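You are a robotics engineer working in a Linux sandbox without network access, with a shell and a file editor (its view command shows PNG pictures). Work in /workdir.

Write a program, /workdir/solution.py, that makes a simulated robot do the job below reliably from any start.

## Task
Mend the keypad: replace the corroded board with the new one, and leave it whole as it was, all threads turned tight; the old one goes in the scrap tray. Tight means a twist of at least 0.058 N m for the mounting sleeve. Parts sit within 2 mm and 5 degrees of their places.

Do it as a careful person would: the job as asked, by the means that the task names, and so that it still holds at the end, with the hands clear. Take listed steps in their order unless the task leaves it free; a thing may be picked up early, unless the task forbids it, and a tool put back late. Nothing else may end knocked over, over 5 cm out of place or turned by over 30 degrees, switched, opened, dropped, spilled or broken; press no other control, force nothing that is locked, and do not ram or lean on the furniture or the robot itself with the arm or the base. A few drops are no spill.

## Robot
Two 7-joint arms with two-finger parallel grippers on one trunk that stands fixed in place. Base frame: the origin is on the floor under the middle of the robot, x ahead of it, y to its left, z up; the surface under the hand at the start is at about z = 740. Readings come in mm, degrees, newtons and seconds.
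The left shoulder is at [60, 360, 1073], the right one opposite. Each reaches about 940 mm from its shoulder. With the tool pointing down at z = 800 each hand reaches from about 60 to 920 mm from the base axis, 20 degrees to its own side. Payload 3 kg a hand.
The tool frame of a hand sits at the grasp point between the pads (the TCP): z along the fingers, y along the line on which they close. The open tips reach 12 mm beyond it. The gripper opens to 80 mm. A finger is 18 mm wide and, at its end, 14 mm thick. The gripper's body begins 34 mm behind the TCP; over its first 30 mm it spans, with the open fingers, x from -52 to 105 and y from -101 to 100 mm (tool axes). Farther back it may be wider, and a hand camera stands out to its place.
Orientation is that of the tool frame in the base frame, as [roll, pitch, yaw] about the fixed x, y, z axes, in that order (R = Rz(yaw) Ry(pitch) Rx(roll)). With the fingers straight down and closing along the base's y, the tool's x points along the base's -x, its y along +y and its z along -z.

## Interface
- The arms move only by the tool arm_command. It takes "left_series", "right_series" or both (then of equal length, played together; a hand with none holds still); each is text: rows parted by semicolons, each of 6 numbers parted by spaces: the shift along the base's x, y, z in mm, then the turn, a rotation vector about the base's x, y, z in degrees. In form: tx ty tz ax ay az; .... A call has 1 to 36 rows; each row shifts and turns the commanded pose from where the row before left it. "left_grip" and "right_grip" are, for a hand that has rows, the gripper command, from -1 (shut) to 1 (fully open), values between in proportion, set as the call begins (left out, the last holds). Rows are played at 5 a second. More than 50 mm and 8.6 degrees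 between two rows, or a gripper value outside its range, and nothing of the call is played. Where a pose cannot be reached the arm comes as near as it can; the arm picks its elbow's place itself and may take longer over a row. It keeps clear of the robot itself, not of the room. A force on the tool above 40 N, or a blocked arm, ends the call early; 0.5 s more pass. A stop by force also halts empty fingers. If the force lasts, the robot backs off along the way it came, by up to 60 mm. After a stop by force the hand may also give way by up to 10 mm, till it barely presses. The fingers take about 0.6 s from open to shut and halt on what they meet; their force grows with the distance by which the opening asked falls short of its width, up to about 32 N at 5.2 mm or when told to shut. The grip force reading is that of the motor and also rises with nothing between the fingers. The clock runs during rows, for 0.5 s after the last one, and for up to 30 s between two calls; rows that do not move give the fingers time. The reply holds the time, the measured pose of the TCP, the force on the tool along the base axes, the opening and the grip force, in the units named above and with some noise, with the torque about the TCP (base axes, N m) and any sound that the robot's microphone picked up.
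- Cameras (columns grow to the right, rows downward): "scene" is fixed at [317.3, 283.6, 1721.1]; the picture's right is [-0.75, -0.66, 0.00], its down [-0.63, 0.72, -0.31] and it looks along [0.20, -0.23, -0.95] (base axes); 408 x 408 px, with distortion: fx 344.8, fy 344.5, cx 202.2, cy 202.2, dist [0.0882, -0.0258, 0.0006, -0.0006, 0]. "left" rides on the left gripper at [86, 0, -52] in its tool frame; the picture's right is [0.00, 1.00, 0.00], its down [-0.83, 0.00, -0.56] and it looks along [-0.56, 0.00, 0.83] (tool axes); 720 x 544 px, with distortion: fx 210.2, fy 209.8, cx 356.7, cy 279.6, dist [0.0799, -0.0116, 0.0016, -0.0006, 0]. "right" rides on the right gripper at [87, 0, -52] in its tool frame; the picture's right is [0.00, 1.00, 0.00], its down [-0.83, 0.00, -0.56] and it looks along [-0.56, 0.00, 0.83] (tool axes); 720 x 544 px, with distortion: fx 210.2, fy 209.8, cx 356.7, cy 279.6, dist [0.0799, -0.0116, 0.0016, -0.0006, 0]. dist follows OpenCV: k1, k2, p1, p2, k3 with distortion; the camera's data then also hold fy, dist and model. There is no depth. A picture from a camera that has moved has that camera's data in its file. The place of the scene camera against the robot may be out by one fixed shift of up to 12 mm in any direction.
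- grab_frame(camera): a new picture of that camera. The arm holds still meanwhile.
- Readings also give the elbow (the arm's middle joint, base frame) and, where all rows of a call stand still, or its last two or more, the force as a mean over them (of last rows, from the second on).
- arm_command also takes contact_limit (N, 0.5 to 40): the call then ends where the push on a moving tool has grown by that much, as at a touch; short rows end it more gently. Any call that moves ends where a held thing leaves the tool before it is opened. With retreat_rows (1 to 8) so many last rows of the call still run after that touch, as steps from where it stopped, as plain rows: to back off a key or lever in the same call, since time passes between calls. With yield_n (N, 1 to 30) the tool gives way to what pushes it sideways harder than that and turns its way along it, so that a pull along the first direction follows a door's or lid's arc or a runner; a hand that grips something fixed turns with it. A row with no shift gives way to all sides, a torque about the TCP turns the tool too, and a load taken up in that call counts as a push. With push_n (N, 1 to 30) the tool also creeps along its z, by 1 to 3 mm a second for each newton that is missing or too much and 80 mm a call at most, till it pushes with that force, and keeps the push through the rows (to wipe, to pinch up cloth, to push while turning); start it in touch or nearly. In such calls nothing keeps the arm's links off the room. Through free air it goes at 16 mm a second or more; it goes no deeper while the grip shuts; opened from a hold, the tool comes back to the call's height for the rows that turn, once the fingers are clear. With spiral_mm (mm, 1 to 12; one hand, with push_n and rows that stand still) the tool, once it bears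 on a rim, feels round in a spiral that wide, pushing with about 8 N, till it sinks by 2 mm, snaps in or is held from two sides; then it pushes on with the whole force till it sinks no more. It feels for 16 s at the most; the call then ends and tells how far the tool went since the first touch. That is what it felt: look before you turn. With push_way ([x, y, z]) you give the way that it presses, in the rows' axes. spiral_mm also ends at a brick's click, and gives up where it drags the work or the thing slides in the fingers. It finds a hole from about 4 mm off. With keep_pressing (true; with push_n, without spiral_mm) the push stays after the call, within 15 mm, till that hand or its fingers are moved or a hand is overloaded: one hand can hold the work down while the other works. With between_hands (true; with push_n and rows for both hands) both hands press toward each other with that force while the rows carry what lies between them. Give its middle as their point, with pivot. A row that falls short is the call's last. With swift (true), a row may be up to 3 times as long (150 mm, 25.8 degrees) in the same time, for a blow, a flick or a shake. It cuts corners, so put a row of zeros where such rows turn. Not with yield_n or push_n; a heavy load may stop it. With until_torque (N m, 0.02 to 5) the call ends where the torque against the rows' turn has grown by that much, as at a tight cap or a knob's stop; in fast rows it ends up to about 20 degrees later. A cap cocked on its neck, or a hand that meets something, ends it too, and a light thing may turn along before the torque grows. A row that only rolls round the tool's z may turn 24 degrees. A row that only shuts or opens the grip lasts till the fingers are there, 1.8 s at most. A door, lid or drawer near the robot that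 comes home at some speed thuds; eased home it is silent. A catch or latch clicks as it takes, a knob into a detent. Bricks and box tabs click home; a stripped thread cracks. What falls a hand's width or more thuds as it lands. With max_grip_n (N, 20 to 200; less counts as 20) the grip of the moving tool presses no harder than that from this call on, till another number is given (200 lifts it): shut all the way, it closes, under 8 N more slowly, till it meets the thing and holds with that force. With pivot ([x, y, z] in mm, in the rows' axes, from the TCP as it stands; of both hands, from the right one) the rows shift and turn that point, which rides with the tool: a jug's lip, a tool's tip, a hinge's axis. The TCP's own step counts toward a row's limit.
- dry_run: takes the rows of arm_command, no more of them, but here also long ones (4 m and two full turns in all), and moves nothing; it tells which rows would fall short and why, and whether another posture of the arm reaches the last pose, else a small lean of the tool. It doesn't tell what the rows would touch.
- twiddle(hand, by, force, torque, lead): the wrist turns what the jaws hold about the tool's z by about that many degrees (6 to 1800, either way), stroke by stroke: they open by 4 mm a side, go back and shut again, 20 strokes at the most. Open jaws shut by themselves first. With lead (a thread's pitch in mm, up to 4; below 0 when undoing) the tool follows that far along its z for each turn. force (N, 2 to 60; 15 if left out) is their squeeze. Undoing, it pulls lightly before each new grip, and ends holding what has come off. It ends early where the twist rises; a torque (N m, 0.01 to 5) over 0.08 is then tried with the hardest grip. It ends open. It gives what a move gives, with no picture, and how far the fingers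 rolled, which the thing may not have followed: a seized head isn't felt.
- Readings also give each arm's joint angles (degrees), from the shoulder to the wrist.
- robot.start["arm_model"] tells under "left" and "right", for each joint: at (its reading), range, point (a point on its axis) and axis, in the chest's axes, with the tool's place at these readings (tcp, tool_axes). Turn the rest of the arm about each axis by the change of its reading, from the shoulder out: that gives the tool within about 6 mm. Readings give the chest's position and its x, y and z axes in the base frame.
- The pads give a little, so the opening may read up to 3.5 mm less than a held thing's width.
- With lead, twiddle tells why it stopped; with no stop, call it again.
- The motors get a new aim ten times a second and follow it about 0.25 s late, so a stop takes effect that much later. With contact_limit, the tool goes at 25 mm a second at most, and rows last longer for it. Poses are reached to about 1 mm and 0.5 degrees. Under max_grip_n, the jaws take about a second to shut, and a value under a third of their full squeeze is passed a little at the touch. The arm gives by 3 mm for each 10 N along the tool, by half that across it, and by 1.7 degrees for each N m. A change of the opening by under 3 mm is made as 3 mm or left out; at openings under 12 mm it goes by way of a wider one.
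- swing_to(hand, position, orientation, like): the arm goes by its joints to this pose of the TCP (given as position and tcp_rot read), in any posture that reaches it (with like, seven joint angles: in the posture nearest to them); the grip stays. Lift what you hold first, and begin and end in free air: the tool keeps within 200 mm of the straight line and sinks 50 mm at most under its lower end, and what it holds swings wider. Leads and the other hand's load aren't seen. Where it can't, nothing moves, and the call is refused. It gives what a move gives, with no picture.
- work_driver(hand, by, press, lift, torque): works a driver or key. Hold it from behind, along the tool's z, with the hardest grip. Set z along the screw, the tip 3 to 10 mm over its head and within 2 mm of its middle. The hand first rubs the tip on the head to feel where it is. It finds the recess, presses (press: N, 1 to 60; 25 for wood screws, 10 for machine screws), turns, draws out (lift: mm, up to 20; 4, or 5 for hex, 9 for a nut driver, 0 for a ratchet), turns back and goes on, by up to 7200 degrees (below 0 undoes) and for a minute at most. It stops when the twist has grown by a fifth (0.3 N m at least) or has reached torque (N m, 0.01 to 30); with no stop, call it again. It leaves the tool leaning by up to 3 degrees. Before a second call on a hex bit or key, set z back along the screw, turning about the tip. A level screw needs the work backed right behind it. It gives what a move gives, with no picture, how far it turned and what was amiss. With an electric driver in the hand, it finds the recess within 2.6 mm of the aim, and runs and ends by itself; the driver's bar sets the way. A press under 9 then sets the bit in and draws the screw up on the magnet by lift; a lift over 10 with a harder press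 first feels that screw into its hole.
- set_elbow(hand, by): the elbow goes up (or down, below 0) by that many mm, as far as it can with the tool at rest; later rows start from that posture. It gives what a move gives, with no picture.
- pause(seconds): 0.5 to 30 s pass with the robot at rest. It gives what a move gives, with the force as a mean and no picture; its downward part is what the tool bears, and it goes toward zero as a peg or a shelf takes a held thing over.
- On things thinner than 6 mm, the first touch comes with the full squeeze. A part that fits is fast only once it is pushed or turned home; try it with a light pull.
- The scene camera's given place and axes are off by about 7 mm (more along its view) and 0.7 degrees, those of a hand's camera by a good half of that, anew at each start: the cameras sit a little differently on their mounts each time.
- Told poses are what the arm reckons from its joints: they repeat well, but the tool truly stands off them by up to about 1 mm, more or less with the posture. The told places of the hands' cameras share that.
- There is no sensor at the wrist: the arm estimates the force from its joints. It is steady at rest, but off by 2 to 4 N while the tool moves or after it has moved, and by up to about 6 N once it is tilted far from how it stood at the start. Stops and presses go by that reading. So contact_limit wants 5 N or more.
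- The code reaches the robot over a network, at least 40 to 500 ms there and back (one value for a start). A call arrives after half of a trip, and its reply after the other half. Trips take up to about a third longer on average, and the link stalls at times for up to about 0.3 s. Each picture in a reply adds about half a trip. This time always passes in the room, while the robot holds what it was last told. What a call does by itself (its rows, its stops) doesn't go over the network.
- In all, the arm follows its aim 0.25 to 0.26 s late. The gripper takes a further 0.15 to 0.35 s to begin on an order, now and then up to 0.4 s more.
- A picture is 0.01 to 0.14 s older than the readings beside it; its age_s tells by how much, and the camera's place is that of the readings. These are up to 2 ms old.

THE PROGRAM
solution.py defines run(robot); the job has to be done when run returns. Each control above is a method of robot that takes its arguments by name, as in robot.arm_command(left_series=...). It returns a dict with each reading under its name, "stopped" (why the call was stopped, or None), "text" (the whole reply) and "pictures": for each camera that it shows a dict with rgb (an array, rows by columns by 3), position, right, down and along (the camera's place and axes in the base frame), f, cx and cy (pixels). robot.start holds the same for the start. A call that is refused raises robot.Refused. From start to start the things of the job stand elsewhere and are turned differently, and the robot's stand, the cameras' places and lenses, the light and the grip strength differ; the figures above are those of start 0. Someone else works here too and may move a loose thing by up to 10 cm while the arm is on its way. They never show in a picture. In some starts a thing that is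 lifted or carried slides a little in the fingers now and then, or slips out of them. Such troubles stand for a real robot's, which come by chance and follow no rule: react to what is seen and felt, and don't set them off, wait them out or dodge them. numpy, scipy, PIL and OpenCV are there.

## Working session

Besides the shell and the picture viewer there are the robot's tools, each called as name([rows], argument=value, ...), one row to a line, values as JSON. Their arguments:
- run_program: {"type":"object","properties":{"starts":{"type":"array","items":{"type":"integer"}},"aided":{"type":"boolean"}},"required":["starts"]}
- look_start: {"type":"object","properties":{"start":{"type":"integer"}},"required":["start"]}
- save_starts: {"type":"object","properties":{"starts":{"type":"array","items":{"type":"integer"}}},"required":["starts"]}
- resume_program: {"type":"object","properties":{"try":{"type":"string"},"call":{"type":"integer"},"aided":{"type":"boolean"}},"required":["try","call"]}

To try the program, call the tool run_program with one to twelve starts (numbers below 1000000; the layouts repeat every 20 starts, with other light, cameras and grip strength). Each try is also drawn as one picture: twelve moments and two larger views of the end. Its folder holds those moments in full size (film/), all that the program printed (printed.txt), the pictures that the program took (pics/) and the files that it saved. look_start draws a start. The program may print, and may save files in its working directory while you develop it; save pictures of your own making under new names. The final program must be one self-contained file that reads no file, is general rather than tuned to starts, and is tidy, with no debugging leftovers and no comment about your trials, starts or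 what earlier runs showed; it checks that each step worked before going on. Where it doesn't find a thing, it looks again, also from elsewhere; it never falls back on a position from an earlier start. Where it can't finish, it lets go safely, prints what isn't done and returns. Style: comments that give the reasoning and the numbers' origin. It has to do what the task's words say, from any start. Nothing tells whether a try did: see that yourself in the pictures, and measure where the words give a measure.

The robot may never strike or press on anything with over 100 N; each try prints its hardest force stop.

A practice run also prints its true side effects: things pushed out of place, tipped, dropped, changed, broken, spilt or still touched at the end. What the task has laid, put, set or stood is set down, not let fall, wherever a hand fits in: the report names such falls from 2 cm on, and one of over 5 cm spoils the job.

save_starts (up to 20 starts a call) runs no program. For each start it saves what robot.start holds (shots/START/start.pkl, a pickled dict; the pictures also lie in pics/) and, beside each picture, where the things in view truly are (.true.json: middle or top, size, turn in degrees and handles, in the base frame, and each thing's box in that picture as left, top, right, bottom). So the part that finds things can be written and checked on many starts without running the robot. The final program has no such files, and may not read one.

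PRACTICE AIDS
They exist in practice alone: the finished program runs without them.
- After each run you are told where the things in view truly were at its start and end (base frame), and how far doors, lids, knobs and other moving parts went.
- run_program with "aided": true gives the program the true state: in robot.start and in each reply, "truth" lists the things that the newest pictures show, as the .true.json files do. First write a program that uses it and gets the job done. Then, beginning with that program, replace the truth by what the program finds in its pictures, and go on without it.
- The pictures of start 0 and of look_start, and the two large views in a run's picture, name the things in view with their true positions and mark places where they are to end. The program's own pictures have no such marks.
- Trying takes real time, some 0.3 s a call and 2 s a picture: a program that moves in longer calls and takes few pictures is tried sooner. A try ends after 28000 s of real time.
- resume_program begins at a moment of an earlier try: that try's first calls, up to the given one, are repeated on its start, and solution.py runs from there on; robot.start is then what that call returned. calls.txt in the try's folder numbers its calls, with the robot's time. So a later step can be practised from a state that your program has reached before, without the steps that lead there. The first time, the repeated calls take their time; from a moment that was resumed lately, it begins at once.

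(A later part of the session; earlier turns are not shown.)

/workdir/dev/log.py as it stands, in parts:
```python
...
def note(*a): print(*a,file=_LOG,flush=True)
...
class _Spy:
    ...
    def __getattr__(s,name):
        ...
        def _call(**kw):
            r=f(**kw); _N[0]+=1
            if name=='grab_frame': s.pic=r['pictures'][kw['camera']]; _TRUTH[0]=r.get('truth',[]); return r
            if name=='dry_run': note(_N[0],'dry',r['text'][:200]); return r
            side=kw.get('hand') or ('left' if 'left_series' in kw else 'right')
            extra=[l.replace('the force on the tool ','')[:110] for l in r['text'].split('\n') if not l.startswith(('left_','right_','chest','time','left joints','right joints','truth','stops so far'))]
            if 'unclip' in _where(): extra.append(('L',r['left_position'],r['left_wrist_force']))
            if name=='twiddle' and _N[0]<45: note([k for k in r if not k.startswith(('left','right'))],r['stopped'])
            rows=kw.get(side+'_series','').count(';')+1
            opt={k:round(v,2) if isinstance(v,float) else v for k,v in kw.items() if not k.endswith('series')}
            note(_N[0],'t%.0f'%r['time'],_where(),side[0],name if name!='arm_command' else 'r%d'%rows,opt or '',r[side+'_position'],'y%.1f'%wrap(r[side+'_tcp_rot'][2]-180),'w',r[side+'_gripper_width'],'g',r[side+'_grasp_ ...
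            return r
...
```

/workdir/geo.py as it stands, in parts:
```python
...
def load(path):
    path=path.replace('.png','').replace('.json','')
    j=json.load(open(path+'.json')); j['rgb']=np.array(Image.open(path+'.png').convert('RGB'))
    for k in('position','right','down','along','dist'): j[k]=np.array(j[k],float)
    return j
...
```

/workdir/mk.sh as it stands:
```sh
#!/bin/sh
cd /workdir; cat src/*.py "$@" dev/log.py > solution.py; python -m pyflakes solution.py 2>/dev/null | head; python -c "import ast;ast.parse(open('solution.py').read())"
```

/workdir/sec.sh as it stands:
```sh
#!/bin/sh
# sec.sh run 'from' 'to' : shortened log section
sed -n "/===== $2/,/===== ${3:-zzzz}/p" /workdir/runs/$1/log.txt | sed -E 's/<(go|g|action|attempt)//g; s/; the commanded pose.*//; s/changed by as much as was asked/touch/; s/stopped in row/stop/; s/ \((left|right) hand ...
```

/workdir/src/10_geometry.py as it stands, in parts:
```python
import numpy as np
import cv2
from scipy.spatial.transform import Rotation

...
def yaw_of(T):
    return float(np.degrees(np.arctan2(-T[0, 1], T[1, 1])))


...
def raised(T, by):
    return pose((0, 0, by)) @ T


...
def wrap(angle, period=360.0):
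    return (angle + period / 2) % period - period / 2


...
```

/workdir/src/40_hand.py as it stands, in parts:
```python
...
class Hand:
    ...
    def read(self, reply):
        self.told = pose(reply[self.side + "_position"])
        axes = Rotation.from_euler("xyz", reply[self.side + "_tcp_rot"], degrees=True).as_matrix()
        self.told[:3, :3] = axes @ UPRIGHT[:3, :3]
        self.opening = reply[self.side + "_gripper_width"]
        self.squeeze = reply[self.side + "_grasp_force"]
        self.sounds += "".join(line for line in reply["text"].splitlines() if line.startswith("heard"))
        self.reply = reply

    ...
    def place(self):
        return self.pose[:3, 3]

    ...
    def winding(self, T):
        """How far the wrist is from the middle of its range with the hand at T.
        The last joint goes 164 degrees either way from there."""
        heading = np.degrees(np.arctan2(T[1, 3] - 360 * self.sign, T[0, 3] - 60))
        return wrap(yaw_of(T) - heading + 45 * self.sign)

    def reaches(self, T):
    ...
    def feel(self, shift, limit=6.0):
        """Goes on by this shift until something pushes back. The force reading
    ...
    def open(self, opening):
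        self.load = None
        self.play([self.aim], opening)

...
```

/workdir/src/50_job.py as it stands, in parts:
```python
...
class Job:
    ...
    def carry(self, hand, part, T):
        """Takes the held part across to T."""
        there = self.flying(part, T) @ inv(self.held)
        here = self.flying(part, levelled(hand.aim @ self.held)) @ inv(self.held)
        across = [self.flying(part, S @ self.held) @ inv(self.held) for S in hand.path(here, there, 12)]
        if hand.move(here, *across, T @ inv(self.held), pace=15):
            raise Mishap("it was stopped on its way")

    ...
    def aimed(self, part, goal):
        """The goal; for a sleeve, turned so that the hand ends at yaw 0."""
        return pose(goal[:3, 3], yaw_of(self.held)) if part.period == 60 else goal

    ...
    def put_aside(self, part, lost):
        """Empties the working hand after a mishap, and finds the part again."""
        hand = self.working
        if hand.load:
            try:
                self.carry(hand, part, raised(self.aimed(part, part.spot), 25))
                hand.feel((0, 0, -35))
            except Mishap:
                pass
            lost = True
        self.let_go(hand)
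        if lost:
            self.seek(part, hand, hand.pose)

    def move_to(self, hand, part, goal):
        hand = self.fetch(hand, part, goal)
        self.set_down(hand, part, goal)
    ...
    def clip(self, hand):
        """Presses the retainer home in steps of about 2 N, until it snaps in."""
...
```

```bash
cd /workdir && for s in 7 12; do echo "--- $s"; W=330 ./sec.sh 013_start$s 'take off the right' | sed -n 4,24p | sed -E "s/M \[[^]]*\]//"| cut -c1-300; done; W=330 ./sec.sh 013_start3 'put back the retainer' | sed -E "s/M \[[^]]*\]//"| cut -c1-270 | grep -v -E "travel|move<(grip|fetch)|moverip| look "
```

```text
--- 7
   ## reserve [-92. -70.   0.] y0.00 t[ 0. -0.]
27 t44 move<travel<approach<fetch r r7 {'grip': -0.47} [543.9,-131.4,819.5] y0.3 w 21.6 g 0.0 F [0.6,0.9,2.1]  
28 look 12 approach<fetch<move_to<park r
   ## recognise right sleeve exp [ 545.45 -132.04  770.58] y0.08 t[-0. -0.] got [ 545.62 -131.4   770.58] y3.42 t[ 0. -0.] q0.88 T([545.0,-132.0,784.0],0.0,0)
29 t45 moverip<fetch<move_to r r1  [544.3,-130.4,804.2] y3.5 w 21.6 g 0.0 F [-0.9,-0.3,3.7]  
30 t47 move<feelrip<fetch r r5 {'contact_limit': 7} [544.1,-130.9,791.9] y3.4 w 21.6 g 0.2 F [-1.7,0.6,1.9]  
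31 t48 shutrip<fetch<move_to r r1 {'max_grip_n': 200,'grip': -1.0} [544.1,-131.1,791.9] y3.4 w 14.0 g 28.7 F [-1.4,0.0,1.8]  
['stopped','text','time','chest position','chest axes','fingers rolled','strokes','truth','pictures'] None
32 t112 twiddle<unscrew<fetch<move_to r twiddle {'hand': 'right','by': -1800,'lead': -1.0,'force': 30} [544.6,-132.1,794.2] y-106.0 w 23.9 g 0.1 F [-0.5,1.9,2.9]  ['fingers rolled: -970.0','strokes: 6']
['stopped','text','time','chest position','chest axes','fingers rolled','strokes','truth','pictures'] it has come off its thread and is still held
33 t129 twiddle<unscrew<fetch<move_to r twiddle {'hand': 'right','by': -1800,'lead': -1.0,'force': 30} [544.8,-131.4,799.4] y-106.1 w 13.9 g 29.2 F [-0.9,0.9,2.5]  ['fingers rolled: -180.0','strokes: 2','stopped: it has come off its thread and is still held']
34 t130 shut<unscrew<fetch<move_to r r1 {'max_grip_n': 200,'grip': -1.0} [544.8,-131.3,799.4] y-106.1 w 13.9 g 28.4 F [-0.8,0.9,2.5]  
35 t131 move<unscrew<fetch<move_to r r1  [544.7,-131.6,801.4] y-106.1 w 13.9 g 29.1 F [-1.2,1.1,1.7]  
36 look 13 unscrew<fetch<move_to<park r
37 t133 move<feel<fetch<move_to r r6 {'contact_limit': 15} [545.0,-131.5,817.8] y-106.1 w 13.9 g 28.7 F [-0.3,1.0,1.3]  
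38 t134 move<fetch<move_to<park r r1  [545.1,-131.5,817.7] y-106.1 w 13.9 g 29.4 F [-0.4,1.0,1.2]  
39 look 14 check_hold<_check_hold<fetch<move_to r
   ## hold right sleeve was [  0.    0.  -20.5] y-0.00 t[0. 0.] now [ -0.7   -0.01 -20.58] y0.11 t[-0.1  0.3] true-est [ 0.1  0.4 -1.1] yaw -0 tilt 0
40 t137 move<carry<set_down<move_to r r17  [516.8,-112.1,811.2] y-75.0 w 13.9 g 29.2 F [-1.2,-0.6,2.3]  ['right hand out of reach,approached as far as the arm can: row 6 (row 6: joint 7 at its end (1 is at the shoul']
41 t138 move<carry<put_aside r r13  [516.9,-112.6,810.6] y-74.5 w 13.9 g 29.3 F [-1.6,-0.7,1.2]  ['right hand out of reach,approached as far as the arm can: row 2 (row 2: joint 7 at its end (1 is at the shoul']
42 t140 open<let_go<put_aside r r1 {'grip': -0.45} [516.8,-112.4,810.6] y-74.5 w 21.8 g 0.1 F [-1.4,1.5,2.3]  
--- 12
   ## reserve [-92. -70.   0.] y0.00 t[-0.  0.]
27 t43 move<travel<approach<fetch r r7 {'grip': -0.47} [544.7,-232.4,817.6] y0.3 w 20.8 g 0.1 F [-0.8,-0.1,0.6]  
28 look 12 approach<fetch<move_to<park r
   ## recognise right sleeve exp [ 546.17 -231.27  769.55] y0.14 t[ 0. -0.] got [ 546.04 -231.65  769.65] y-2.47 t[ 0. -0.] q0.88 T([545.0,-232.0,784.0],0.0,0)
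29 t44 moverip<fetch<move_to r r1  [545.1,-231.5,803.1] y-2.1 w 20.8 g 0.0 F [0.5,0.1,1.3]  
30 t46 move<feelrip<fetch r r5 {'contact_limit': 7} [545.2,-231.3,790.1] y-2.1 w 20.8 g 0.1 F [-1.5,0.5,0.7]  
31 t47 shutrip<fetch<move_to r r1 {'max_grip_n': 200,'grip': -1.0} [545.1,-231.4,790.2] y-2.5 w 14.0 g 43.8 F [-1.6,0.1,1.5]  
['stopped','text','time','chest position','chest axes','fingers rolled','strokes','truth','pictures'] None
32 t112 twiddle<unscrew<fetch<move_to r twiddle {'hand': 'right','by': -1800,'lead': -1.0,'force': 30} [544.3,-231.7,794.8] y-112.3 w 24.0 g 0.2 F [1.1,-0.6,-0.6]  ['fingers rolled: -970.0','strokes: 6']
['stopped','text','time','chest position','chest axes','fingers rolled','strokes','truth','pictures'] it has come off its thread and is still held
33 t130 twiddle<unscrew<fetch<move_to r twiddle {'hand': 'right','by': -1800,'lead': -1.0,'force': 30} [544.8,-230.2,800.6] y-112.0 w 14.0 g 26.8 F [-0.1,0.2,-0.5]  ['fingers rolled: -180.0','strokes: 2','stopped: it has come off its thread and is still held']
34 t130 shut<unscrew<fetch<move_to r r1 {'max_grip_n': 200,'grip': -1.0} [544.8,-230.2,800.6] y-112.0 w 14.0 g 27.0 F [-0.1,0.2,-0.5]  
35 t131 move<unscrew<fetch<move_to r r1  [545.0,-230.1,802.5] y-112.0 w 14.0 g 26.7 F [-1.2,-1.0,-0.1]  
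36 look 13 unscrew<fetch<move_to<park r
37 t133 move<feel<fetch<move_to r r5 {'contact_limit': 15} [544.9,-229.7,816.3] y-112.0 w 14.0 g 26.7 F [0.6,-0.1,0.1]  
38 t134 move<fetch<move_to<park r r1  [545.0,-229.7,816.3] y-112.0 w 14.0 g 26.8 F [0.6,0.0,0.0]  
39 look 14 check_hold<_check_hold<fetch<move_to r
   ## hold right sleeve was [  0.    0.  -20.5] y-0.00 t[0. 0.] now [ -0.19  -0.08 -21.35] y0.07 t[-0.6 -0. ] true-est [ 0.4  0.4 -1. ] yaw -0 tilt 1
40 t136 move<carry<set_down<move_to r r17  [522.1,-215.3,813.9] y-84.2 w 14.0 g 27.0 F [-0.3,0.0,-0.6]  ['right hand out of reach,approached as far as the arm can: row 5 (row 5: joint 7 at its end (1 is at the shoul']
41 t138 move<carry<put_aside r r14  [521.9,-215.1,814.8] y-84.2 w 14.0 g 26.9 F [-0.5,1.3,0.4]  ['right hand out of reach,approached as far as the arm can: row 2 (row 2: joint 7 at its end (1 is at the shoul']
42 t139 open<let_go<put_aside r r1 {'grip': -0.45} [522.0,-215.1,814.8] y-84.2 w 22.0 g 0.0 F [-0.5,1.2,0.7]  
===== put back the retainer 171
   ## recognise retainer exp [545.99 133.49 740.55] y0.14 t[-0.  0.] got [545.84 133.72 740.85] y0.07 t[-0.  0.] q0.90 T([546.0,134.0,745.0],0.0,0)
176 t457 move<feelrip<fetch r r5 {'contact_limit': 7} [543.4,156.8,755.8] y90.4 w 29.1 g 0.1 F [-1.3,0.6,0.6]  ["stop 5: touch
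178 t459 shutrip<fetch<mount r r1 {'max_grip_n': 200,'grip': -1.0} [543.1,156.8,757.2] y90.4 w 20.9 g 38.7 F [-2.6,-0.5,2.9]  
179 t461 move<feel<fetch<mount r r6 {'contact_limit': 15} [543.2,156.7,774.4] y90.4 w 20.9 g 38.8 F [-0.5,0.6,-1.3]  
   ## hold retainer was [-23.91  -2.   -16.36] y-90.00 t[0. 0.] now [-23.4   -2.17 -16.42] y-90.13 t[-0.2  0.1] true-est [-1.   0.9 -0.7] yaw -0 tilt 1
182 t467 move<carry<insert<mount r r15  [641.8,52.6,796.0] y90.4 w 20.9 g 38.9 F [-1.0,0.1,-0.3]  
   ## hold retainer was [-23.4   -2.17 -16.42] y-90.13 t[-0.2  0.1] now [-23.65  -2.24 -15.79] y-90.07 t[ 0.3 -0.2] true-est [-0.8  1.  -1.4] yaw -0 tilt 1
   ## track_panel True [644.7   99.84 740.69] y0.01 t[0. 0.] q0.94
184 t469 move<settle<insert<mount r r1  [641.7,52.7,786.9] y89.9 w 20.9 g 38.7 F [-0.2,0.8,-0.1]  
185 t471 move<feel<insert<mount r r6 {'contact_limit': 6.0} [642.2,52.8,775.2] y89.9 w 20.9 g 38.8 F [-0.4,1.2,0.1]  ["stop 6: touch
186 t472 move<clip<mount<fit_retainer r r1  [642.2,52.8,775.1] y89.9 w 20.9 g 39.3 F [-0.8,1.1,1.0]  
187 t473 move<clip<mount<fit_retainer r r1  [642.2,52.8,775.0] y89.9 w 20.9 g 39.2 F [1.2,1.8,2.7]  
188 t474 move<clip<mount<fit_retainer r r1  [642.4,53.0,774.9] y89.9 w 20.9 g 39.6 F [-1.3,0.9,5.1]  
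189 t475 move<clip<mount<fit_retainer r r1  [642.2,53.1,774.9] y89.9 w 20.9 g 38.5 F [-0.3,1.1,6.3]  
190 t476 move<clip<mount<fit_retainer r r1  [642.3,53.2,774.8] y89.9 w 20.9 g 39.2 F [-0.8,0.5,7.8]  
191 t477 move<clip<mount<fit_retainer r r1  [642.4,53.5,774.8] y89.9 w 20.9 g 39.3 F [-1.4,-0.2,10.3]  
192 t478 move<clip<mount<fit_retainer r r1  [642.7,53.6,774.3] y89.8 w 20.9 g 39.5 F [-1.5,-0.5,10.9]  
193 t479 move<clip<mount<fit_retainer r r1  [642.9,53.9,774.2] y89.9 w 20.9 g 38.9 F [-1.5,0.6,10.5]  
194 t480 move<clip<mount<fit_retainer r r1  [643.0,53.9,773.9] y89.9 w 20.9 g 39.1 F [-0.8,0.4,11.9]  
195 t481 move<clip<mount<fit_retainer r r1  [643.1,53.2,773.6] y89.9 w 20.9 g 39.6 F [-1.6,-2.1,14.8]  ['heard: snap']
196 t482 move<clip<mount<fit_retainer r r1  [643.0,53.2,773.8] y89.9 w 20.7 g 38.9 F [-1.0,-0.4,0.0]  
197 t484 open<let_go<mount<fit_retainer r r1 {'grip': -0.28} [643.1,53.4,773.1] y89.9 w 28.9 g 0.1 F [-1.4,-0.6,-1.2]  
198 t485 move<let_go<mount<fit_retainer r r2  [643.0,53.6,801.8] y89.9 w 28.9 g 0.0 F [-0.8,1.3,-1.5]  
   ## recognise retainer exp [644.71  29.84 757.69] y0.01 t[0. 0.] got [644.98  29.96 757.96] y0.08 t[0. 0.] q0.87 T([645.0,30.0,762.0],0.0,0)
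===== put back the back plate 199
   ## track_panel True [645.65 100.9  740.46] y0.08 t[0. 0.] q0.96
   ## recognise back plate exp [466.55 248.27 739.94] y0.00 t[ 0. -0.] got [466.34 248.28 740.12] y-0.01 t[ 0. -0.] q0.80 T([465.0,248.0,748.0],0.0,0)
208 t501 move<feelrip<fetch l r5 {'contact_limit': 7} [465.9,262.3,754.8] y0.1 w 37.0 g 0.0 F [0.8,-0.3,2.0]  
209 t502 shutrip<fetch<mount l r1 {'max_grip_n': 200,'grip': -1.0} [465.8,262.3,754.8] y0.0 w 29.6 g 39.1 F [0.5,0.4,1.7]  
210 t504 move<feel<fetch<mount l r6 {'contact_limit': 15} [466.1,263.0,772.4] y0.1 w 29.6 g 39.2 F [-0.2,0.8,-1.5]  
   ## hold back plate was [ -0.17 -15.   -14.67] y-0.00 t[0. 0.] now [ -0.49 -15.12 -14.59] y-0.08 t[0.2 0. ] true-est [-1.1 -0.4 -0.5] yaw -0 tilt 0
213 t512 move<carry<insert<mount l r22  [645.6,114.8,811.7] y0.1 w 29.6 g 39.5 F [0.8,1.1,-1.4]  
   ## hold back plate was [ -0.49 -15.12 -14.59] y-0.08 t[0.2 0. ] now [ -0.69 -15.1  -14.49] y-0.15 t[0.3 0. ] true-est [-0.7  0.  -1. ] yaw 0 tilt 1
215 t513 move<settle<insert<mount l r1  [646.0,114.5,802.0] y0.1 w 29.6 g 39.2 F [1.4,-0.8,-2.3]  
216 t514 move<settle<insert<mount l r1  [645.7,116.0,801.8] y0.1 w 29.6 g 39.2 F [0.7,-0.5,-3.3]  
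217 t517 move<feel<insert<mount l r8 {'contact_limit': 6.0} [645.9,116.2,783.1] y0.2 w 29.6 g 38.3 F [0.4,-0.9,-2.6]  ["stop 8: touch
218 t518 open<let_go<mount<fit_plate l r1 {'grip': -0.06} [645.9,116.2,783.1] y0.2 w 37.6 g 0.1 F [0.9,-0.8,0.6]  
219 t520 move<let_go<mount<fit_plate l r2  [645.7,116.0,810.6] y0.2 w 37.6 g 0.0 F [1.5,0.0,-0.6]  
   ## recognise back plate exp [645.65 100.9  768.46] y0.08 t[0. 0.] got [646.21 101.25 768.3 ] y0.13 t[ 0. -0.] q0.89 T([646.0,101.0,776.0],0.0,0)
===== screw the left sleeve tight 220
   ## recognise left sleeve exp [552.22 249.21 741.04] y-0.59 t[ 0. -0.] got [552.59 249.27 741.17] y1.03 t[ 0. -0.] q0.89 T([552.0,249.0,755.0],0.0,0)
225 t527 move<feelrip<fetch l r5 {'contact_limit': 7} [552.6,248.9,761.4] y1.0 w 20.5 g 0.0 F [0.8,-0.2,0.7]  
226 t528 shutrip<fetch<mount l r1 {'max_grip_n': 200,'grip': -1.0} [552.5,249.1,761.3] y1.0 w 13.9 g 39.3 F [1.0,-0.1,0.6]  
227 t530 move<feel<fetch<mount l r6 {'contact_limit': 15} [551.8,249.0,779.7] y1.0 w 13.9 g 39.5 F [0.8,-1.2,0.4]  
   ## hold left sleeve was [ -0.63   0.   -20.13] y-0.00 t[0. 0.] now [ -1.26  -0.01 -20.15] y0.11 t[-0.9  0.2] true-est [ 0.5 -0.2 -0.2] yaw -0 tilt 0
230 t535 move<carry<insert<mount l r11  [647.0,213.4,816.4] y0.0 w 13.9 g 39.0 F [0.5,-0.2,-0.1]  
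   ## hold left sleeve was [ -1.26  -0.01 -20.15] y0.11 t[-0.9  0.2] now [ -1.18  -0.01 -20.2 ] y0.09 t[-0.9  0. ] true-est [ 0.8 -0.7 -1.2] yaw -0 tilt 1
   ## track_panel True [646.48 101.21 740.19] y0.12 t[0. 0.] q0.90
232 t537 move<settle<insert<mount l r1  [647.4,212.1,807.2] y0.0 w 13.9 g 38.9 F [0.3,0.7,0.2]  
233 t538 move<settle<insert<mount l r1  [647.2,213.4,807.1] y0.0 w 13.9 g 39.2 F [0.3,0.9,0.5]  
234 t539 move<settle<insert<mount l r1  [647.2,213.0,808.0] y0.0 w 13.9 g 38.8 F [0.7,-0.1,0.5]  
235 t540 move<feel<insert<mount l r7 {'contact_limit': 6.0} [647.0,212.9,804.5] y0.0 w 13.9 g 39.2 F [0.4,0.1,0.5]  ["stop 3: touch
236 t544 insert<mount<screw l r5 {'push_n': 6,'spiral_mm': 3,'push_way': [0,0,-1]} [645.6,212.7,793.7] y-0.2 w 13.9 g 39.0 F [-0.5,-0.7,0.3]  ['the left tool went since the first touch: [-1.3,0.1,-10.4]','stop 5: it sank and bears again,or is held from two sides
237 t546 open<let_go<mount<screw l r1 {'grip': -0.45} [645.6,212.7,793.8] y-0.2 w 21.9 g 0.2 F [-0.3,-0.5,0.2]  
238 t547 move<let_go<mount<screw l r2  [645.0,212.7,822.0] y-0.2 w 21.9 g 0.1 F [0.7,1.5,0.6]  
   ## recognise left sleeve exp [646.24 213.21 772.99] y0.09 t[0. 0.] got [645.92 213.33 773.08] y2.52 t[0. 0.] q0.90 T([645.0,213.0,787.0],0.0,0)
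   ## recognise left sleeve exp [645.92 213.33 773.08] y2.52 t[0. 0.] got [645.8  213.03 773.18] y-1.70 t[ 0. -0.] q0.85 T([645.0,213.0,787.0],0.0,0)
243 t552 move<feelrip<screw l r5 {'contact_limit': 7} [645.7,212.6,794.2] y-1.4 w 21.9 g 0.1 F [0.6,0.3,-0.1]  
244 t553 shutrip<screw l r1 {'max_grip_n': 200,'grip': -1.0} [645.7,212.7,794.3] y-1.8 w 14.1 g 38.5 F [1.2,0.4,0.5]  
245 t623 twiddle<screw l twiddle {'hand': 'left','by': 1800,'lead': 1.0,'force': 20,'torque': 0.15} [644.6,212.4,791.7] y-134.6 w 23.9 g 0.1 F [-0.5,0.0,1.3]  ['fingers rolled: 1091.0','strokes: 8','stopped: the twist at the wrist rose to the torque asked for']
246 t635 twiddle<screw l twiddle {'hand': 'left','by': 1800,'lead': 1.0,'force': 20,'torque': 0.15} [644.9,212.7,791.7] y-136.5 w 23.0 g 0.1 F [1.5,-0.1,-0.5]  ['fingers rolled: 1.0','strokes: 2','stopped: the twist at the wrist rose to the torque asked for']
247 t636 move<let_go<screw l r2  [644.8,212.7,819.6] y-136.5 w 23.0 g 0.1 F [-1.7,-0.5,0.0]  
   ## recognise left sleeve exp [645.8  213.03 769.69] y-136.50 t[ 0. -0.] got [644.91 212.86 769.9 ] y-136.42 t[ 0. -0.] q0.95 T([644.0,212.0,784.0],-17.0,0)
===== screw the right sleeve tight 248
   ## recognise right sleeve exp [554.14  30.13 740.97] y1.28 t[0. 0.] got [554.32  30.01 740.96] y-1.17 t[0. 0.] q0.91 T([554.0,31.0,755.0],180.0,0)
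254 t648 move<feelrip<fetch r r5 {'contact_limit': 7} [553.4,30.8,761.8] y-0.8 w 20.7 g 0.0 F [0.5,0.9,0.4]  
255 t650 shutrip<fetch<mount r r1 {'max_grip_n': 200,'grip': -1.0} [553.5,30.7,761.4] y-1.3 w 13.9 g 38.5 F [0.7,0.7,0.5]  
256 t652 move<feel<fetch<mount r r6 {'contact_limit': 15} [552.9,30.6,779.4] y-1.3 w 13.9 g 39.1 F [-0.9,-2.1,-1.3]  
   ## hold right sleeve was [  0.02   0.   -20.45] y-0.00 t[0. 0.] now [ -0.73  -0.03 -20.12] y0.05 t[0.4 0. ] true-est [-0.   0.6 -0.5] yaw 0 tilt 0
259 t657 move<carry<insert<mount r r12  [646.2,-30.8,816.0] y-0.2 w 13.9 g 39.4 F [-1.9,1.0,0.2]  
   ## hold right sleeve was [ -0.73  -0.03 -20.12] y0.05 t[0.4 0. ] now [ -0.49  -0.05 -20.37] y0.10 t[ 0.9 -0.1] true-est [ 0.2  0.6 -0.6] yaw 0 tilt 0
   ## track_panel True [645.16 100.27 740.7 ] y0.36 t[0. 0.] q0.71
261 t659 move<settle<insert<mount r r1  [645.0,-31.2,807.9] y0.3 w 13.9 g 39.2 F [-0.2,-0.7,-0.5]  
262 t660 move<settle<insert<mount r r1  [645.0,-31.0,808.0] y-0.2 w 13.9 g 39.0 F [-0.5,-0.1,-0.9]  
263 t662 move<feel<insert<mount r r7 {'contact_limit': 6.0} [645.1,-31.3,794.0] y-0.2 w 13.9 g 38.9 F [0.0,-0.3,0.1]  ["stop 7: touch
264 t663 open<let_go<mount<screw r r1 {'grip': -0.45} [645.1,-31.2,794.0] y-0.2 w 21.9 g 0.0 F [-1.0,-0.2,0.5]  
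265 t665 move<let_go<mount<screw r r2  [645.0,-31.1,821.8] y-0.2 w 21.9 g 0.1 F [-0.3,1.4,-0.7]  
   ## recognise right sleeve exp [645.99 -31.73 773.5 ] y0.10 t[0. 0.] got [645.92 -32.02 773.51] y-0.90 t[ 0. -0.] q0.87 T([645.0,-31.0,787.0],180.0,0)
   ## recognise right sleeve exp [645.92 -32.02 773.51] y-0.90 t[ 0. -0.] got [645.62 -31.97 773.37] y-2.59 t[ 0. -0.] q0.92 T([645.0,-31.0,787.0],180.0,0)
270 t670 move<feelrip<screw r r5 {'contact_limit': 7} [645.0,-30.8,793.6] y-2.4 w 21.9 g 0.2 F [-0.6,-0.3,-0.4]  
271 t671 shutrip<screw r r1 {'max_grip_n': 200,'grip': -1.0} [644.9,-31.1,793.7] y-2.5 w 13.9 g 39.0 F [-1.6,-2.3,-0.4]  
272 t732 twiddle<screw r twiddle {'hand': 'right','by': 1800,'lead': 1.0,'force': 20,'torque': 0.15} [645.5,-31.9,790.4] y-93.5 w 23.0 g 0.2 F [-1.1,0.6,0.1]  ['fingers rolled: 990.0','strokes: 7']
273 t756 twiddle<screw r twiddle {'hand': 'right','by': 1800,'lead': 1.0,'force': 20,'torque': 0.15} [645.1,-32.1,789.9] y44.7 w 23.0 g 0.1 F [-0.1,1.0,-0.7]  ['fingers rolled: 86.0','strokes: 3','stopped: the twist at the wrist rose to the torque asked for']
274 t768 twiddle<screw r twiddle {'hand': 'right','by': 1800,'lead': 1.0,'force': 20,'torque': 0.15} [644.8,-32.1,789.9] y42.8 w 23.0 g 0.0 F [-0.7,0.5,-0.7]  ['fingers rolled: 1.0','strokes: 2','stopped: the twist at the wrist rose to the torque asked for']
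275 t769 move<let_go<screw r r2  [644.8,-32.4,818.0] y42.8 w 23.0 g 0.2 F [-1.2,-0.7,-1.7]  
   ## recognise right sleeve exp [645.62 -31.97 770.2 ] y42.80 t[0. 0.] got [645.91 -32.38 770.09] y42.83 t[-0.  0.] q1.00 T([645.0,-32.0,784.0],163.0,0)
```

```bash
cd /workdir && python - <<'E'
import pickle
s=pickle.load(open('shots/0/start.pkl','rb'))
for side in('left','right'):
    m=s['arm_model'][side]
    print(side,type(m), m.keys() if isinstance(m,dict) else len(m))
    for j in (m['joints'] if isinstance(m,dict) and 'joints' in m else m): print('  ',j if not isinstance(j,dict) else (j['at'],j['range']))
print([k for k in s])
E
grep -h "joint" runs/013_start7/calls.txt | head -3; ls runs/013_start7/pics | tail -5
```

```text
left <class 'dict'> dict_keys(['at', 'range', 'point', 'axis', 'slides', 'tcp', 'tool_axes'])
   at
   range
   point
   axis
   slides
   tcp
   tool_axes
right <class 'dict'> dict_keys(['at', 'range', 'point', 'axis', 'slides', 'tcp', 'tool_axes'])
   at
   range
   point
   axis
   slides
   tcp
   tool_axes
['stopped', 'text', 'time', 'left_position', 'left_tcp_rot', 'left_wrist_force', 'left_moment', 'left_gripper_width', 'left_grasp_force', 'left_joint angles', 'left_elbow', 'right_position', 'right_tcp_rot', 'right_wrist_force', 'right_moment', 'right_gripper_width', 'right_grasp_force', 'right_joint angles', 'right_elbow', 'chest position', 'chest axes', 'pictures', 'arm_model']
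035_right.png
045_right.json
045_right.png
048_right.json
048_right.png
```

```bash
cd /workdir && python - <<'E'
import pickle,numpy as np
s=pickle.load(open('shots/0/start.pkl','rb'))
for side in('left','right'):
    m=s['arm_model'][side]; print(side,m['at'],m['range'])
E
cat runs/003_start0/printed.txt | grep -o "\[-*18*[0-9.]*, [-0-9.]*, [-0-9.]*\] w.*J \[[^]]*\]" | sed -E 's/ w .* J/ J/' | head; cat runs/005_start0/printed.txt | grep -o "left \[.*J \[[^]]*\]" | sed -E 's/ w .* J/ J/' | head -8
```

```text
left [4.5, -25.13, 4.79, 147.68, 2.55, 57.39, 7.56] [[-164.0, 164.0], [-99.0, 99.0], [-164.0, 164.0], [6.0, 174.0], [-164.0, 164.0], [-33.0, 179.0], [-209.0, 119.0]]
right [15.48, 10.72, 4.11, 105.16, -0.86, 64.26, 19.87] [[-164.0, 164.0], [-99.0, 99.0], [-164.0, 164.0], [6.0, 174.0], [-164.0, 164.0], [-33.0, 179.0], [-209.0, 119.0]]
[-179.9, -0.2, -180.0] J [24.4, 39.5, 5.4, 98.1, -5.1, 42.9, 32.4]
[179.8, 0.0, -180.0] J [24.6, 43.9, 5.1, 97.7, -5.4, 38.5, 32.5]
[-180.0, 0.1, 0.3] J [-1.4, 51.2, 35.1, 95.7, -38.6, 45.8, -128.8]
left [644.4 211.9 850.8] [179.9, -0.1, -179.9] J [7.7, 27.6, 6.6, 115.6, -5.1, 37.1, 17.7]
left [645.8 211.7 788.8] [-180.0, 0.1, -179.9] J [8.6, 35.3, 5.4, 114.1, -6.2, 30.8, 18.5]
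left [645.  212.4 793.2] [-179.9, 0.7, -59.7] J [36.9, 37.4, -22.4, 113.3, 23.3, 34.1, 119.4]
left [645.  212.8 799.4] [-179.9, 0.3, -59.6] J [44.6, 39.0, -30.4, 113.1, 31.9, 36.5, 113.9]
left [645.  212.6 839.8] [-179.9, 0.3, -59.6] J [50.1, 35.6, -36.8, 114.0, 31.8, 40.9, 114.0]
left [626.5 219.6 842.6] [-179.9, 0.1, -31.4] J [83.5, 87.5, -85.9, 113.6, 89.3, 85.2, 118.6]
left [538.7 261.  849.3] [179.7, 0.0, -179.5] J [94.3, 79.1, -84.6, 132.6, 85.3, 78.5, -36.8]
left [540.4 259.6 770. ] [179.9, 0.1, -179.5] J [91.2, 82.4, -74.5, 130.0, 94.1, 73.1, -37.9]
```

```bash
cd /workdir && python - <<'E'
p='src/40_hand.py'; s=open(p).read()
s=s.replace('''        self.squeeze = reply''','''        self.wound = self.sign * (reply[self.side + "_joint angles"][6] + 45)
        self.squeeze = reply''')
s=s.replace('''        The last joint goes 164 degrees either way from there."""''','''        The last joint goes 164 degrees either way from there, and the elbow can
        add to that, so near an end the joint's reading tells which end it is."""''')
s=s.replace('''        return wrap(yaw_of(T) - heading + 45 * self.sign)
''','''        beyond = self.wound - np.clip(self.wound, -130, 130)
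        return wrap(yaw_of(T) - heading + 45 * self.sign - beyond) + beyond
''')
open(p,'w').write(s)
p='src/50_job.py'; s=open(p).read()
s=s.replace('''            try:
                self.carry(hand, part, raised(self.aimed(part, part.spot), 25))
                hand.feel((0, 0, -35))
            except Mishap:
                pass
            lost = True
''','''            lost = True
            with suppress(Mishap):
                self.carry(hand, part, raised(self.aimed(part, part.spot), 25))
        if hand.load:
            with suppress(Slip):
                hand.feel((0, 0, self.bench + 8 - hand.place[2]))
''')
open(p,'w').write(s)
p='src/10_geometry.py'; s=open(p).read()
s=s.replace('import numpy as np\nimport cv2\n','from contextlib import suppress\n\nimport cv2\nimport numpy as np\n')
open(p,'w').write(s)
p='dev/log.py'; s=open(p).read()
s=s.replace("            if name=='twiddle' and _N[0]<45: note([k for k in r if not k.startswith(('left','right'))],r['stopped'])\n","")
s=s.replace("'M',r[side+'_moment'],extra","'J',[round(r[side+'_joint angles'][k]) for k in (0,2,6)],extra")
open(p,'w').write(s)
E
./mk.sh dev/trace.py
```

```text
(no output)
```

run_program(starts=[0,1,2,4,5,6,7,8,9,10,11,12], aided=true)

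```text
start 0: the program ran to its end; ended at 744 s after 273 calls; force stops 0; side effects: none; picture: runs/014_start0/film.png
truly, at the start (base frame, mm): new board middle [510.0, -223.0, 753.0], turned -160.0 degrees; panel back plate middle [645.0, 100.0, 776.0], turned -90.0 degrees; mounting sleeve middle [645.0, 212.0, 784.0], turned -90.0 degrees; mounting sleeve middle [645.0, -32.0, 784.0], turned -90.0 degrees; scrap tray top [635.0, 390.0, 743.0], turned -90.0 degrees; spares rest middle [530.0, -155.0, 746.0], turned -60.0 degrees; keypad leaflet middle [857.0, 2.0, 873.0], turned -93.0 degrees; scrap tray middle [635.0, 390.0, 754.0], turned -90.0 degrees; returned keypad panel middle [645.0, 100.0, 766.0], turned -90.0 degrees
truly, at the end (base frame, mm): panel back plate middle [645.0, 100.0, 776.0], turned -90.0 degrees; mounting sleeve middle [644.0, 212.0, 784.0], turned -110.0 degrees; mounting sleeve middle [645.0, -32.0, 784.0], turned 73.0 degrees; corroded board middle [635.0, 390.0, 750.0], turned -90.0 degrees; scrap tray top [635.0, 390.0, 743.0], turned -90.0 degrees; spares rest middle [530.0, -155.0, 746.0], turned -60.0 degrees; scrap tray middle [635.0, 390.0, 754.0], turned -90.0 degrees; returned keypad panel middle [645.0, 100.0, 766.0], turned -90.0 degrees

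start 1: the program ran to its end; ended at 733 s after 270 calls; force stops 0; side effects: none; picture: runs/014_start1/film.png
truly, at the start (base frame, mm): new board middle [503.0, -295.0, 754.0], turned -42.0 degrees; panel back plate middle [595.0, 50.0, 776.0], turned -90.0 degrees; mounting sleeve middle [595.0, 162.0, 784.0], turned -90.0 degrees; mounting sleeve middle [595.0, -82.0, 784.0], turned -90.0 degrees; scrap tray top [585.0, 340.0, 743.0], turned -90.0 degrees; spares rest middle [487.0, -232.0, 746.0], turned -78.0 degrees; scrap tray middle [585.0, 340.0, 754.0], turned -90.0 degrees; returned keypad panel middle [595.0, 50.0, 766.0], turned -90.0 degrees; keypad leaflet middle [861.0, 161.0, 873.0], turned -103.0 degrees
truly, at the end (base frame, mm): panel back plate middle [595.0, 50.0, 776.0], turned -90.0 degrees; mounting sleeve middle [595.0, 162.0, 784.0], turned -108.0 degrees; mounting sleeve middle [595.0, -82.0, 784.0], turned 72.0 degrees; corroded board middle [585.0, 340.0, 750.0], turned -89.0 degrees; scrap tray top [585.0, 340.0, 743.0], turned -90.0 degrees; spares rest middle [487.0, -232.0, 746.0], turned -78.0 degrees; scrap tray middle [585.0, 340.0, 754.0], turned -90.0 degrees; returned keypad panel middle [595.0, 50.0, 766.0], turned -90.0 degrees

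start 2: the program ran to its end; ended at 700 s after 272 calls; force stops 0; side effects: none; picture: runs/014_start2/film.png
truly, at the start (base frame, mm): new board middle [611.0, -145.0, 759.0], turned -61.0 degrees; panel back plate middle [545.0, 150.0, 776.0], turned -90.0 degrees; mounting sleeve middle [545.0, 262.0, 784.0], turned -90.0 degrees; mounting sleeve middle [545.0, 18.0, 784.0], turned -90.0 degrees; scrap tray top [535.0, 440.0, 743.0], turned -90.0 degrees; spares rest middle [585.0, -122.0, 746.0], turned -95.0 degrees; scrap tray middle [535.0, 440.0, 754.0], turned -90.0 degrees; returned keypad panel middle [545.0, 150.0, 766.0], turned -90.0 degrees; keypad leaflet middle [730.0, 213.0, 873.0], turned -95.0 degrees
truly, at the end (base frame, mm): panel back plate middle [545.0, 150.0, 776.0], turned -90.0 degrees; mounting sleeve middle [545.0, 262.0, 784.0], turned 74.0 degrees; mounting sleeve middle [545.0, 18.0, 784.0], turned 72.0 degrees; corroded board middle [535.0, 441.0, 750.0], turned -90.0 degrees; scrap tray top [535.0, 440.0, 743.0], turned -90.0 degrees; scrap tray middle [535.0, 440.0, 754.0], turned -90.0 degrees; spares rest middle [585.0, -122.0, 746.0], turned -95.0 degrees; returned keypad panel middle [545.0, 150.0, 766.0], turned -90.0 degrees

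start 4: the program ran to its end; ended at 711 s after 270 calls; force stops 0; side effects: none; picture: runs/014_start4/film.png
truly, at the start (base frame, mm): new board middle [473.0, -166.0, 746.0], turned -140.0 degrees; panel back plate middle [645.0, 0.0, 776.0], turned -90.0 degrees; mounting sleeve middle [645.0, 112.0, 784.0], turned -90.0 degrees; mounting sleeve middle [645.0, -132.0, 784.0], turned -90.0 degrees; scrap tray top [635.0, 290.0, 743.0], turned -90.0 degrees; spares rest middle [615.0, -265.0, 746.0], turned -90.0 degrees; scrap tray middle [635.0, 290.0, 754.0], turned -90.0 degrees; returned keypad panel middle [645.0, 0.0, 766.0], turned -90.0 degrees
truly, at the end (base frame, mm): panel back plate middle [645.0, 0.0, 776.0], turned -90.0 degrees; mounting sleeve middle [645.0, 112.0, 784.0], turned 73.0 degrees; mounting sleeve middle [645.0, -132.0, 784.0], turned 71.0 degrees; corroded board middle [635.0, 289.0, 750.0], turned -90.0 degrees; scrap tray top [635.0, 290.0, 743.0], turned -90.0 degrees; scrap tray middle [635.0, 290.0, 754.0], turned -90.0 degrees; spares rest middle [615.0, -265.0, 746.0], turned -90.0 degrees; returned keypad panel middle [645.0, 0.0, 766.0], turned -90.0 degrees
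left sleeve: it has shifted in the fingers

start 5: the program ran to its end; ended at 768 s after 321 calls; force stops 1, the hardest at 40 N; side effects: none; picture: runs/014_start5/film.png
truly, at the start (base frame, mm): new board middle [641.0, -261.0, 754.0], turned -149.0 degrees; panel back plate middle [645.0, 0.0, 776.0], turned -90.0 degrees; mounting sleeve middle [645.0, 112.0, 784.0], turned -90.0 degrees; mounting sleeve middle [645.0, -132.0, 784.0], turned -90.0 degrees; scrap tray top [635.0, 290.0, 743.0], turned -90.0 degrees; spares rest middle [655.0, -307.0, 746.0], turned -59.0 degrees; scrap tray middle [635.0, 290.0, 754.0], turned -90.0 degrees; returned keypad panel middle [645.0, 0.0, 766.0], turned -90.0 degrees; keypad leaflet middle [858.0, 129.0, 873.0], turned -76.0 degrees
truly, at the end (base frame, mm): panel back plate middle [645.0, 0.0, 776.0], turned -90.0 degrees; mounting sleeve middle [645.0, 112.0, 784.0], turned -123.0 degrees; mounting sleeve middle [645.0, -132.0, 784.0], turned 57.0 degrees; corroded board middle [636.0, 290.0, 750.0], turned -90.0 degrees; scrap tray top [635.0, 290.0, 743.0], turned -90.0 degrees; scrap tray middle [635.0, 290.0, 754.0], turned -90.0 degrees; spares rest middle [655.0, -307.0, 746.0], turned -59.0 degrees; returned keypad panel middle [645.0, 0.0, 766.0], turned -90.0 degrees; keypad leaflet middle [858.0, 129.0, 873.0], turned -76.0 degrees
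retainer: it does not snap home

start 6: the program ran to its end; ended at 706 s after 282 calls; force stops 0; side effects: none; picture: runs/014_start6/film.png
truly, at the start (base frame, mm): new board middle [648.0, -292.0, 755.0], turned -60.0 degrees; panel back plate middle [595.0, 0.0, 776.0], turned -90.0 degrees; mounting sleeve middle [595.0, 112.0, 784.0], turned -90.0 degrees; mounting sleeve middle [595.0, -132.0, 784.0], turned -90.0 degrees; scrap tray top [585.0, 290.0, 743.0], turned -90.0 degrees; scrap tray middle [585.0, 290.0, 754.0], turned -90.0 degrees; spares rest middle [694.0, -294.0, 746.0], turned -68.0 degrees; returned keypad panel middle [595.0, 0.0, 766.0], turned -90.0 degrees; keypad leaflet middle [817.0, 32.0, 873.0], turned -76.0 degrees
truly, at the end (base frame, mm): panel back plate middle [594.0, 0.0, 776.0], turned -90.0 degrees; mounting sleeve middle [595.0, 112.0, 784.0], turned -126.0 degrees; mounting sleeve middle [595.0, -132.0, 784.0], turned 71.0 degrees; corroded board middle [585.0, 291.0, 750.0], turned -90.0 degrees; scrap tray top [585.0, 290.0, 743.0], turned -90.0 degrees; scrap tray middle [585.0, 290.0, 754.0], turned -90.0 degrees; spares rest middle [694.0, -294.0, 746.0], turned -68.0 degrees; returned keypad panel middle [595.0, 0.0, 766.0], turned -90.0 degrees

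start 7: the program ran to its end; ended at 789 s after 278 calls; force stops 0; side effects: none; picture: runs/014_start7/film.png
truly, at the start (base frame, mm): new board middle [637.0, -338.0, 746.0], turned 18.0 degrees; panel back plate middle [545.0, 0.0, 776.0], turned -90.0 degrees; mounting sleeve middle [545.0, 112.0, 784.0], turned -90.0 degrees; mounting sleeve middle [545.0, -132.0, 784.0], turned -90.0 degrees; scrap tray top [535.0, 290.0, 743.0], turned -90.0 degrees; keypad leaflet middle [780.0, 119.0, 873.0], turned -75.0 degrees; scrap tray middle [535.0, 290.0, 754.0], turned -90.0 degrees; returned keypad panel middle [545.0, 0.0, 766.0], turned -90.0 degrees; spares rest middle [515.0, -265.0, 746.0], turned -90.0 degrees
truly, at the end (base frame, mm): panel back plate middle [544.0, -1.0, 776.0], turned -90.0 degrees; mounting sleeve middle [544.0, 112.0, 784.0], turned -108.0 degrees; mounting sleeve middle [545.0, -132.0, 784.0], turned 73.0 degrees; corroded board middle [534.0, 290.0, 750.0], turned -90.0 degrees; scrap tray top [535.0, 290.0, 743.0], turned -90.0 degrees; scrap tray middle [535.0, 290.0, 754.0], turned -90.0 degrees; spares rest middle [515.0, -265.0, 746.0], turned -90.0 degrees; returned keypad panel middle [545.0, 0.0, 766.0], turned -90.0 degrees

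start 8: the program ran to its end; ended at 820 s after 291 calls; force stops 0; side effects: none; picture: runs/014_start8/film.png
truly, at the start (base frame, mm): new board middle [404.0, -270.0, 746.0], turned -127.0 degrees; panel back plate middle [545.0, 0.0, 776.0], turned -90.0 degrees; mounting sleeve middle [545.0, 112.0, 784.0], turned -90.0 degrees; mounting sleeve middle [545.0, -132.0, 784.0], turned -90.0 degrees; scrap tray top [535.0, 290.0, 743.0], turned -90.0 degrees; scrap tray middle [535.0, 290.0, 754.0], turned -90.0 degrees; spares rest middle [515.0, -265.0, 746.0], turned -90.0 degrees; returned keypad panel middle [545.0, 0.0, 766.0], turned -90.0 degrees; keypad leaflet middle [762.0, -107.0, 873.0], turned -76.0 degrees
truly, at the end (base frame, mm): panel back plate middle [545.0, -1.0, 776.0], turned -90.0 degrees; mounting sleeve middle [545.0, 112.0, 784.0], turned -120.0 degrees; mounting sleeve middle [545.0, -132.0, 784.0], turned 74.0 degrees; corroded board middle [535.0, 289.0, 750.0], turned -90.0 degrees; scrap tray top [535.0, 290.0, 743.0], turned -90.0 degrees; scrap tray middle [535.0, 290.0, 754.0], turned -90.0 degrees; spares rest middle [515.0, -265.0, 746.0], turned -90.0 degrees; returned keypad panel middle [545.0, 0.0, 766.0], turned -90.0 degrees
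new board: it slipped out of the fingers

start 9: the program ran to its end; ended at 750 s after 275 calls; force stops 0; side effects: none; picture: runs/014_start9/film.png
truly, at the start (base frame, mm): new board middle [495.0, -77.0, 749.0], turned -65.0 degrees; panel back plate middle [595.0, 150.0, 776.0], turned -90.0 degrees; mounting sleeve middle [595.0, 262.0, 784.0], turned -90.0 degrees; mounting sleeve middle [595.0, 18.0, 784.0], turned -90.0 degrees; scrap tray top [585.0, 440.0, 743.0], turned -90.0 degrees; spares rest middle [576.0, -100.0, 746.0], turned -120.0 degrees; scrap tray middle [585.0, 440.0, 754.0], turned -90.0 degrees; returned keypad panel middle [595.0, 150.0, 766.0], turned -90.0 degrees; keypad leaflet middle [795.0, 153.0, 873.0], turned -92.0 degrees
truly, at the end (base frame, mm): panel back plate middle [595.0, 149.0, 776.0], turned -90.0 degrees; mounting sleeve middle [595.0, 262.0, 784.0], turned -107.0 degrees; mounting sleeve middle [595.0, 18.0, 784.0], turned 72.0 degrees; corroded board middle [590.0, 439.0, 750.0], turned -93.0 degrees; scrap tray top [585.0, 440.0, 743.0], turned -90.0 degrees; scrap tray middle [585.0, 440.0, 754.0], turned -90.0 degrees; spares rest middle [577.0, -100.0, 746.0], turned -120.0 degrees; returned keypad panel middle [595.0, 150.0, 766.0], turned -90.0 degrees

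start 10: the program ran to its end; ended at 732 s after 271 calls; force stops 0; side effects: none; picture: runs/014_start10/film.png
truly, at the start (base frame, mm): new board middle [447.0, -270.0, 755.0], turned 123.0 degrees; panel back plate middle [495.0, 0.0, 776.0], turned -90.0 degrees; mounting sleeve middle [495.0, 112.0, 784.0], turned -90.0 degrees; mounting sleeve middle [495.0, -132.0, 784.0], turned -90.0 degrees; scrap tray top [485.0, 290.0, 743.0], turned -90.0 degrees; spares rest middle [406.0, -291.0, 746.0], turned -63.0 degrees; scrap tray middle [485.0, 290.0, 754.0], turned -90.0 degrees; keypad leaflet middle [711.0, -96.0, 873.0], turned -104.0 degrees; returned keypad panel middle [495.0, 0.0, 766.0], turned -90.0 degrees
truly, at the end (base frame, mm): panel back plate middle [494.0, -1.0, 776.0], turned -90.0 degrees; mounting sleeve middle [494.0, 112.0, 784.0], turned 62.0 degrees; mounting sleeve middle [495.0, -132.0, 784.0], turned 74.0 degrees; corroded board middle [484.0, 290.0, 750.0], turned -90.0 degrees; scrap tray top [485.0, 290.0, 743.0], turned -90.0 degrees; spares rest middle [406.0, -291.0, 746.0], turned -63.0 degrees; scrap tray middle [485.0, 290.0, 754.0], turned -90.0 degrees; returned keypad panel middle [495.0, 0.0, 766.0], turned -90.0 degrees

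start 11: the program ran to its end; ended at 736 s after 285 calls; force stops 0; side effects: none; picture: runs/014_start11/film.png
truly, at the start (base frame, mm): new board middle [662.0, -145.0, 746.0], turned 70.0 degrees; panel back plate middle [595.0, 150.0, 776.0], turned -90.0 degrees; mounting sleeve middle [595.0, 262.0, 784.0], turned -90.0 degrees; mounting sleeve middle [595.0, 18.0, 784.0], turned -90.0 degrees; scrap tray top [585.0, 440.0, 743.0], turned -90.0 degrees; spares rest middle [565.0, -115.0, 746.0], turned -90.0 degrees; returned keypad panel middle [595.0, 150.0, 766.0], turned -90.0 degrees; scrap tray middle [585.0, 440.0, 754.0], turned -90.0 degrees; keypad leaflet middle [778.0, 241.0, 873.0], turned -95.0 degrees
truly, at the end (base frame, mm): panel back plate middle [594.0, 150.0, 776.0], turned -90.0 degrees; mounting sleeve middle [595.0, 262.0, 784.0], turned -107.0 degrees; mounting sleeve middle [595.0, 18.0, 784.0], turned 71.0 degrees; corroded board middle [585.0, 441.0, 750.0], turned -90.0 degrees; scrap tray top [585.0, 440.0, 743.0], turned -90.0 degrees; scrap tray middle [585.0, 440.0, 754.0], turned -90.0 degrees; spares rest middle [565.0, -115.0, 746.0], turned -90.0 degrees; returned keypad panel middle [595.0, 150.0, 766.0], turned -90.0 degrees; keypad leaflet middle [778.0, 241.0, 873.0], turned -95.0 degrees
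retainer: the fingers met something

start 12: the program ran to its end; ended at 727 s after 277 calls; force stops 0; side effects: none; picture: runs/014_start12/film.png
truly, at the start (base frame, mm): new board middle [660.0, -212.0, 746.0], turned -78.0 degrees; panel back plate middle [545.0, -100.0, 776.0], turned -90.0 degrees; mounting sleeve middle [545.0, 12.0, 784.0], turned -90.0 degrees; mounting sleeve middle [545.0, -232.0, 784.0], turned -90.0 degrees; scrap tray top [535.0, 190.0, 743.0], turned -90.0 degrees; scrap tray middle [535.0, 190.0, 754.0], turned -90.0 degrees; spares rest middle [515.0, -365.0, 746.0], turned -90.0 degrees; returned keypad panel middle [545.0, -100.0, 766.0], turned -90.0 degrees; keypad leaflet middle [827.0, -11.0, 873.0], turned -84.0 degrees
truly, at the end (base frame, mm): panel back plate middle [545.0, -100.0, 776.0], turned -90.0 degrees; mounting sleeve middle [545.0, 12.0, 784.0], turned -110.0 degrees; mounting sleeve middle [545.0, -232.0, 784.0], turned 72.0 degrees; corroded board middle [535.0, 190.0, 750.0], turned -90.0 degrees; scrap tray top [535.0, 190.0, 743.0], turned -90.0 degrees; scrap tray middle [535.0, 190.0, 754.0], turned -90.0 degrees; spares rest middle [515.0, -365.0, 746.0], turned -90.0 degrees; returned keypad panel middle [545.0, -100.0, 766.0], turned -90.0 degrees
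```

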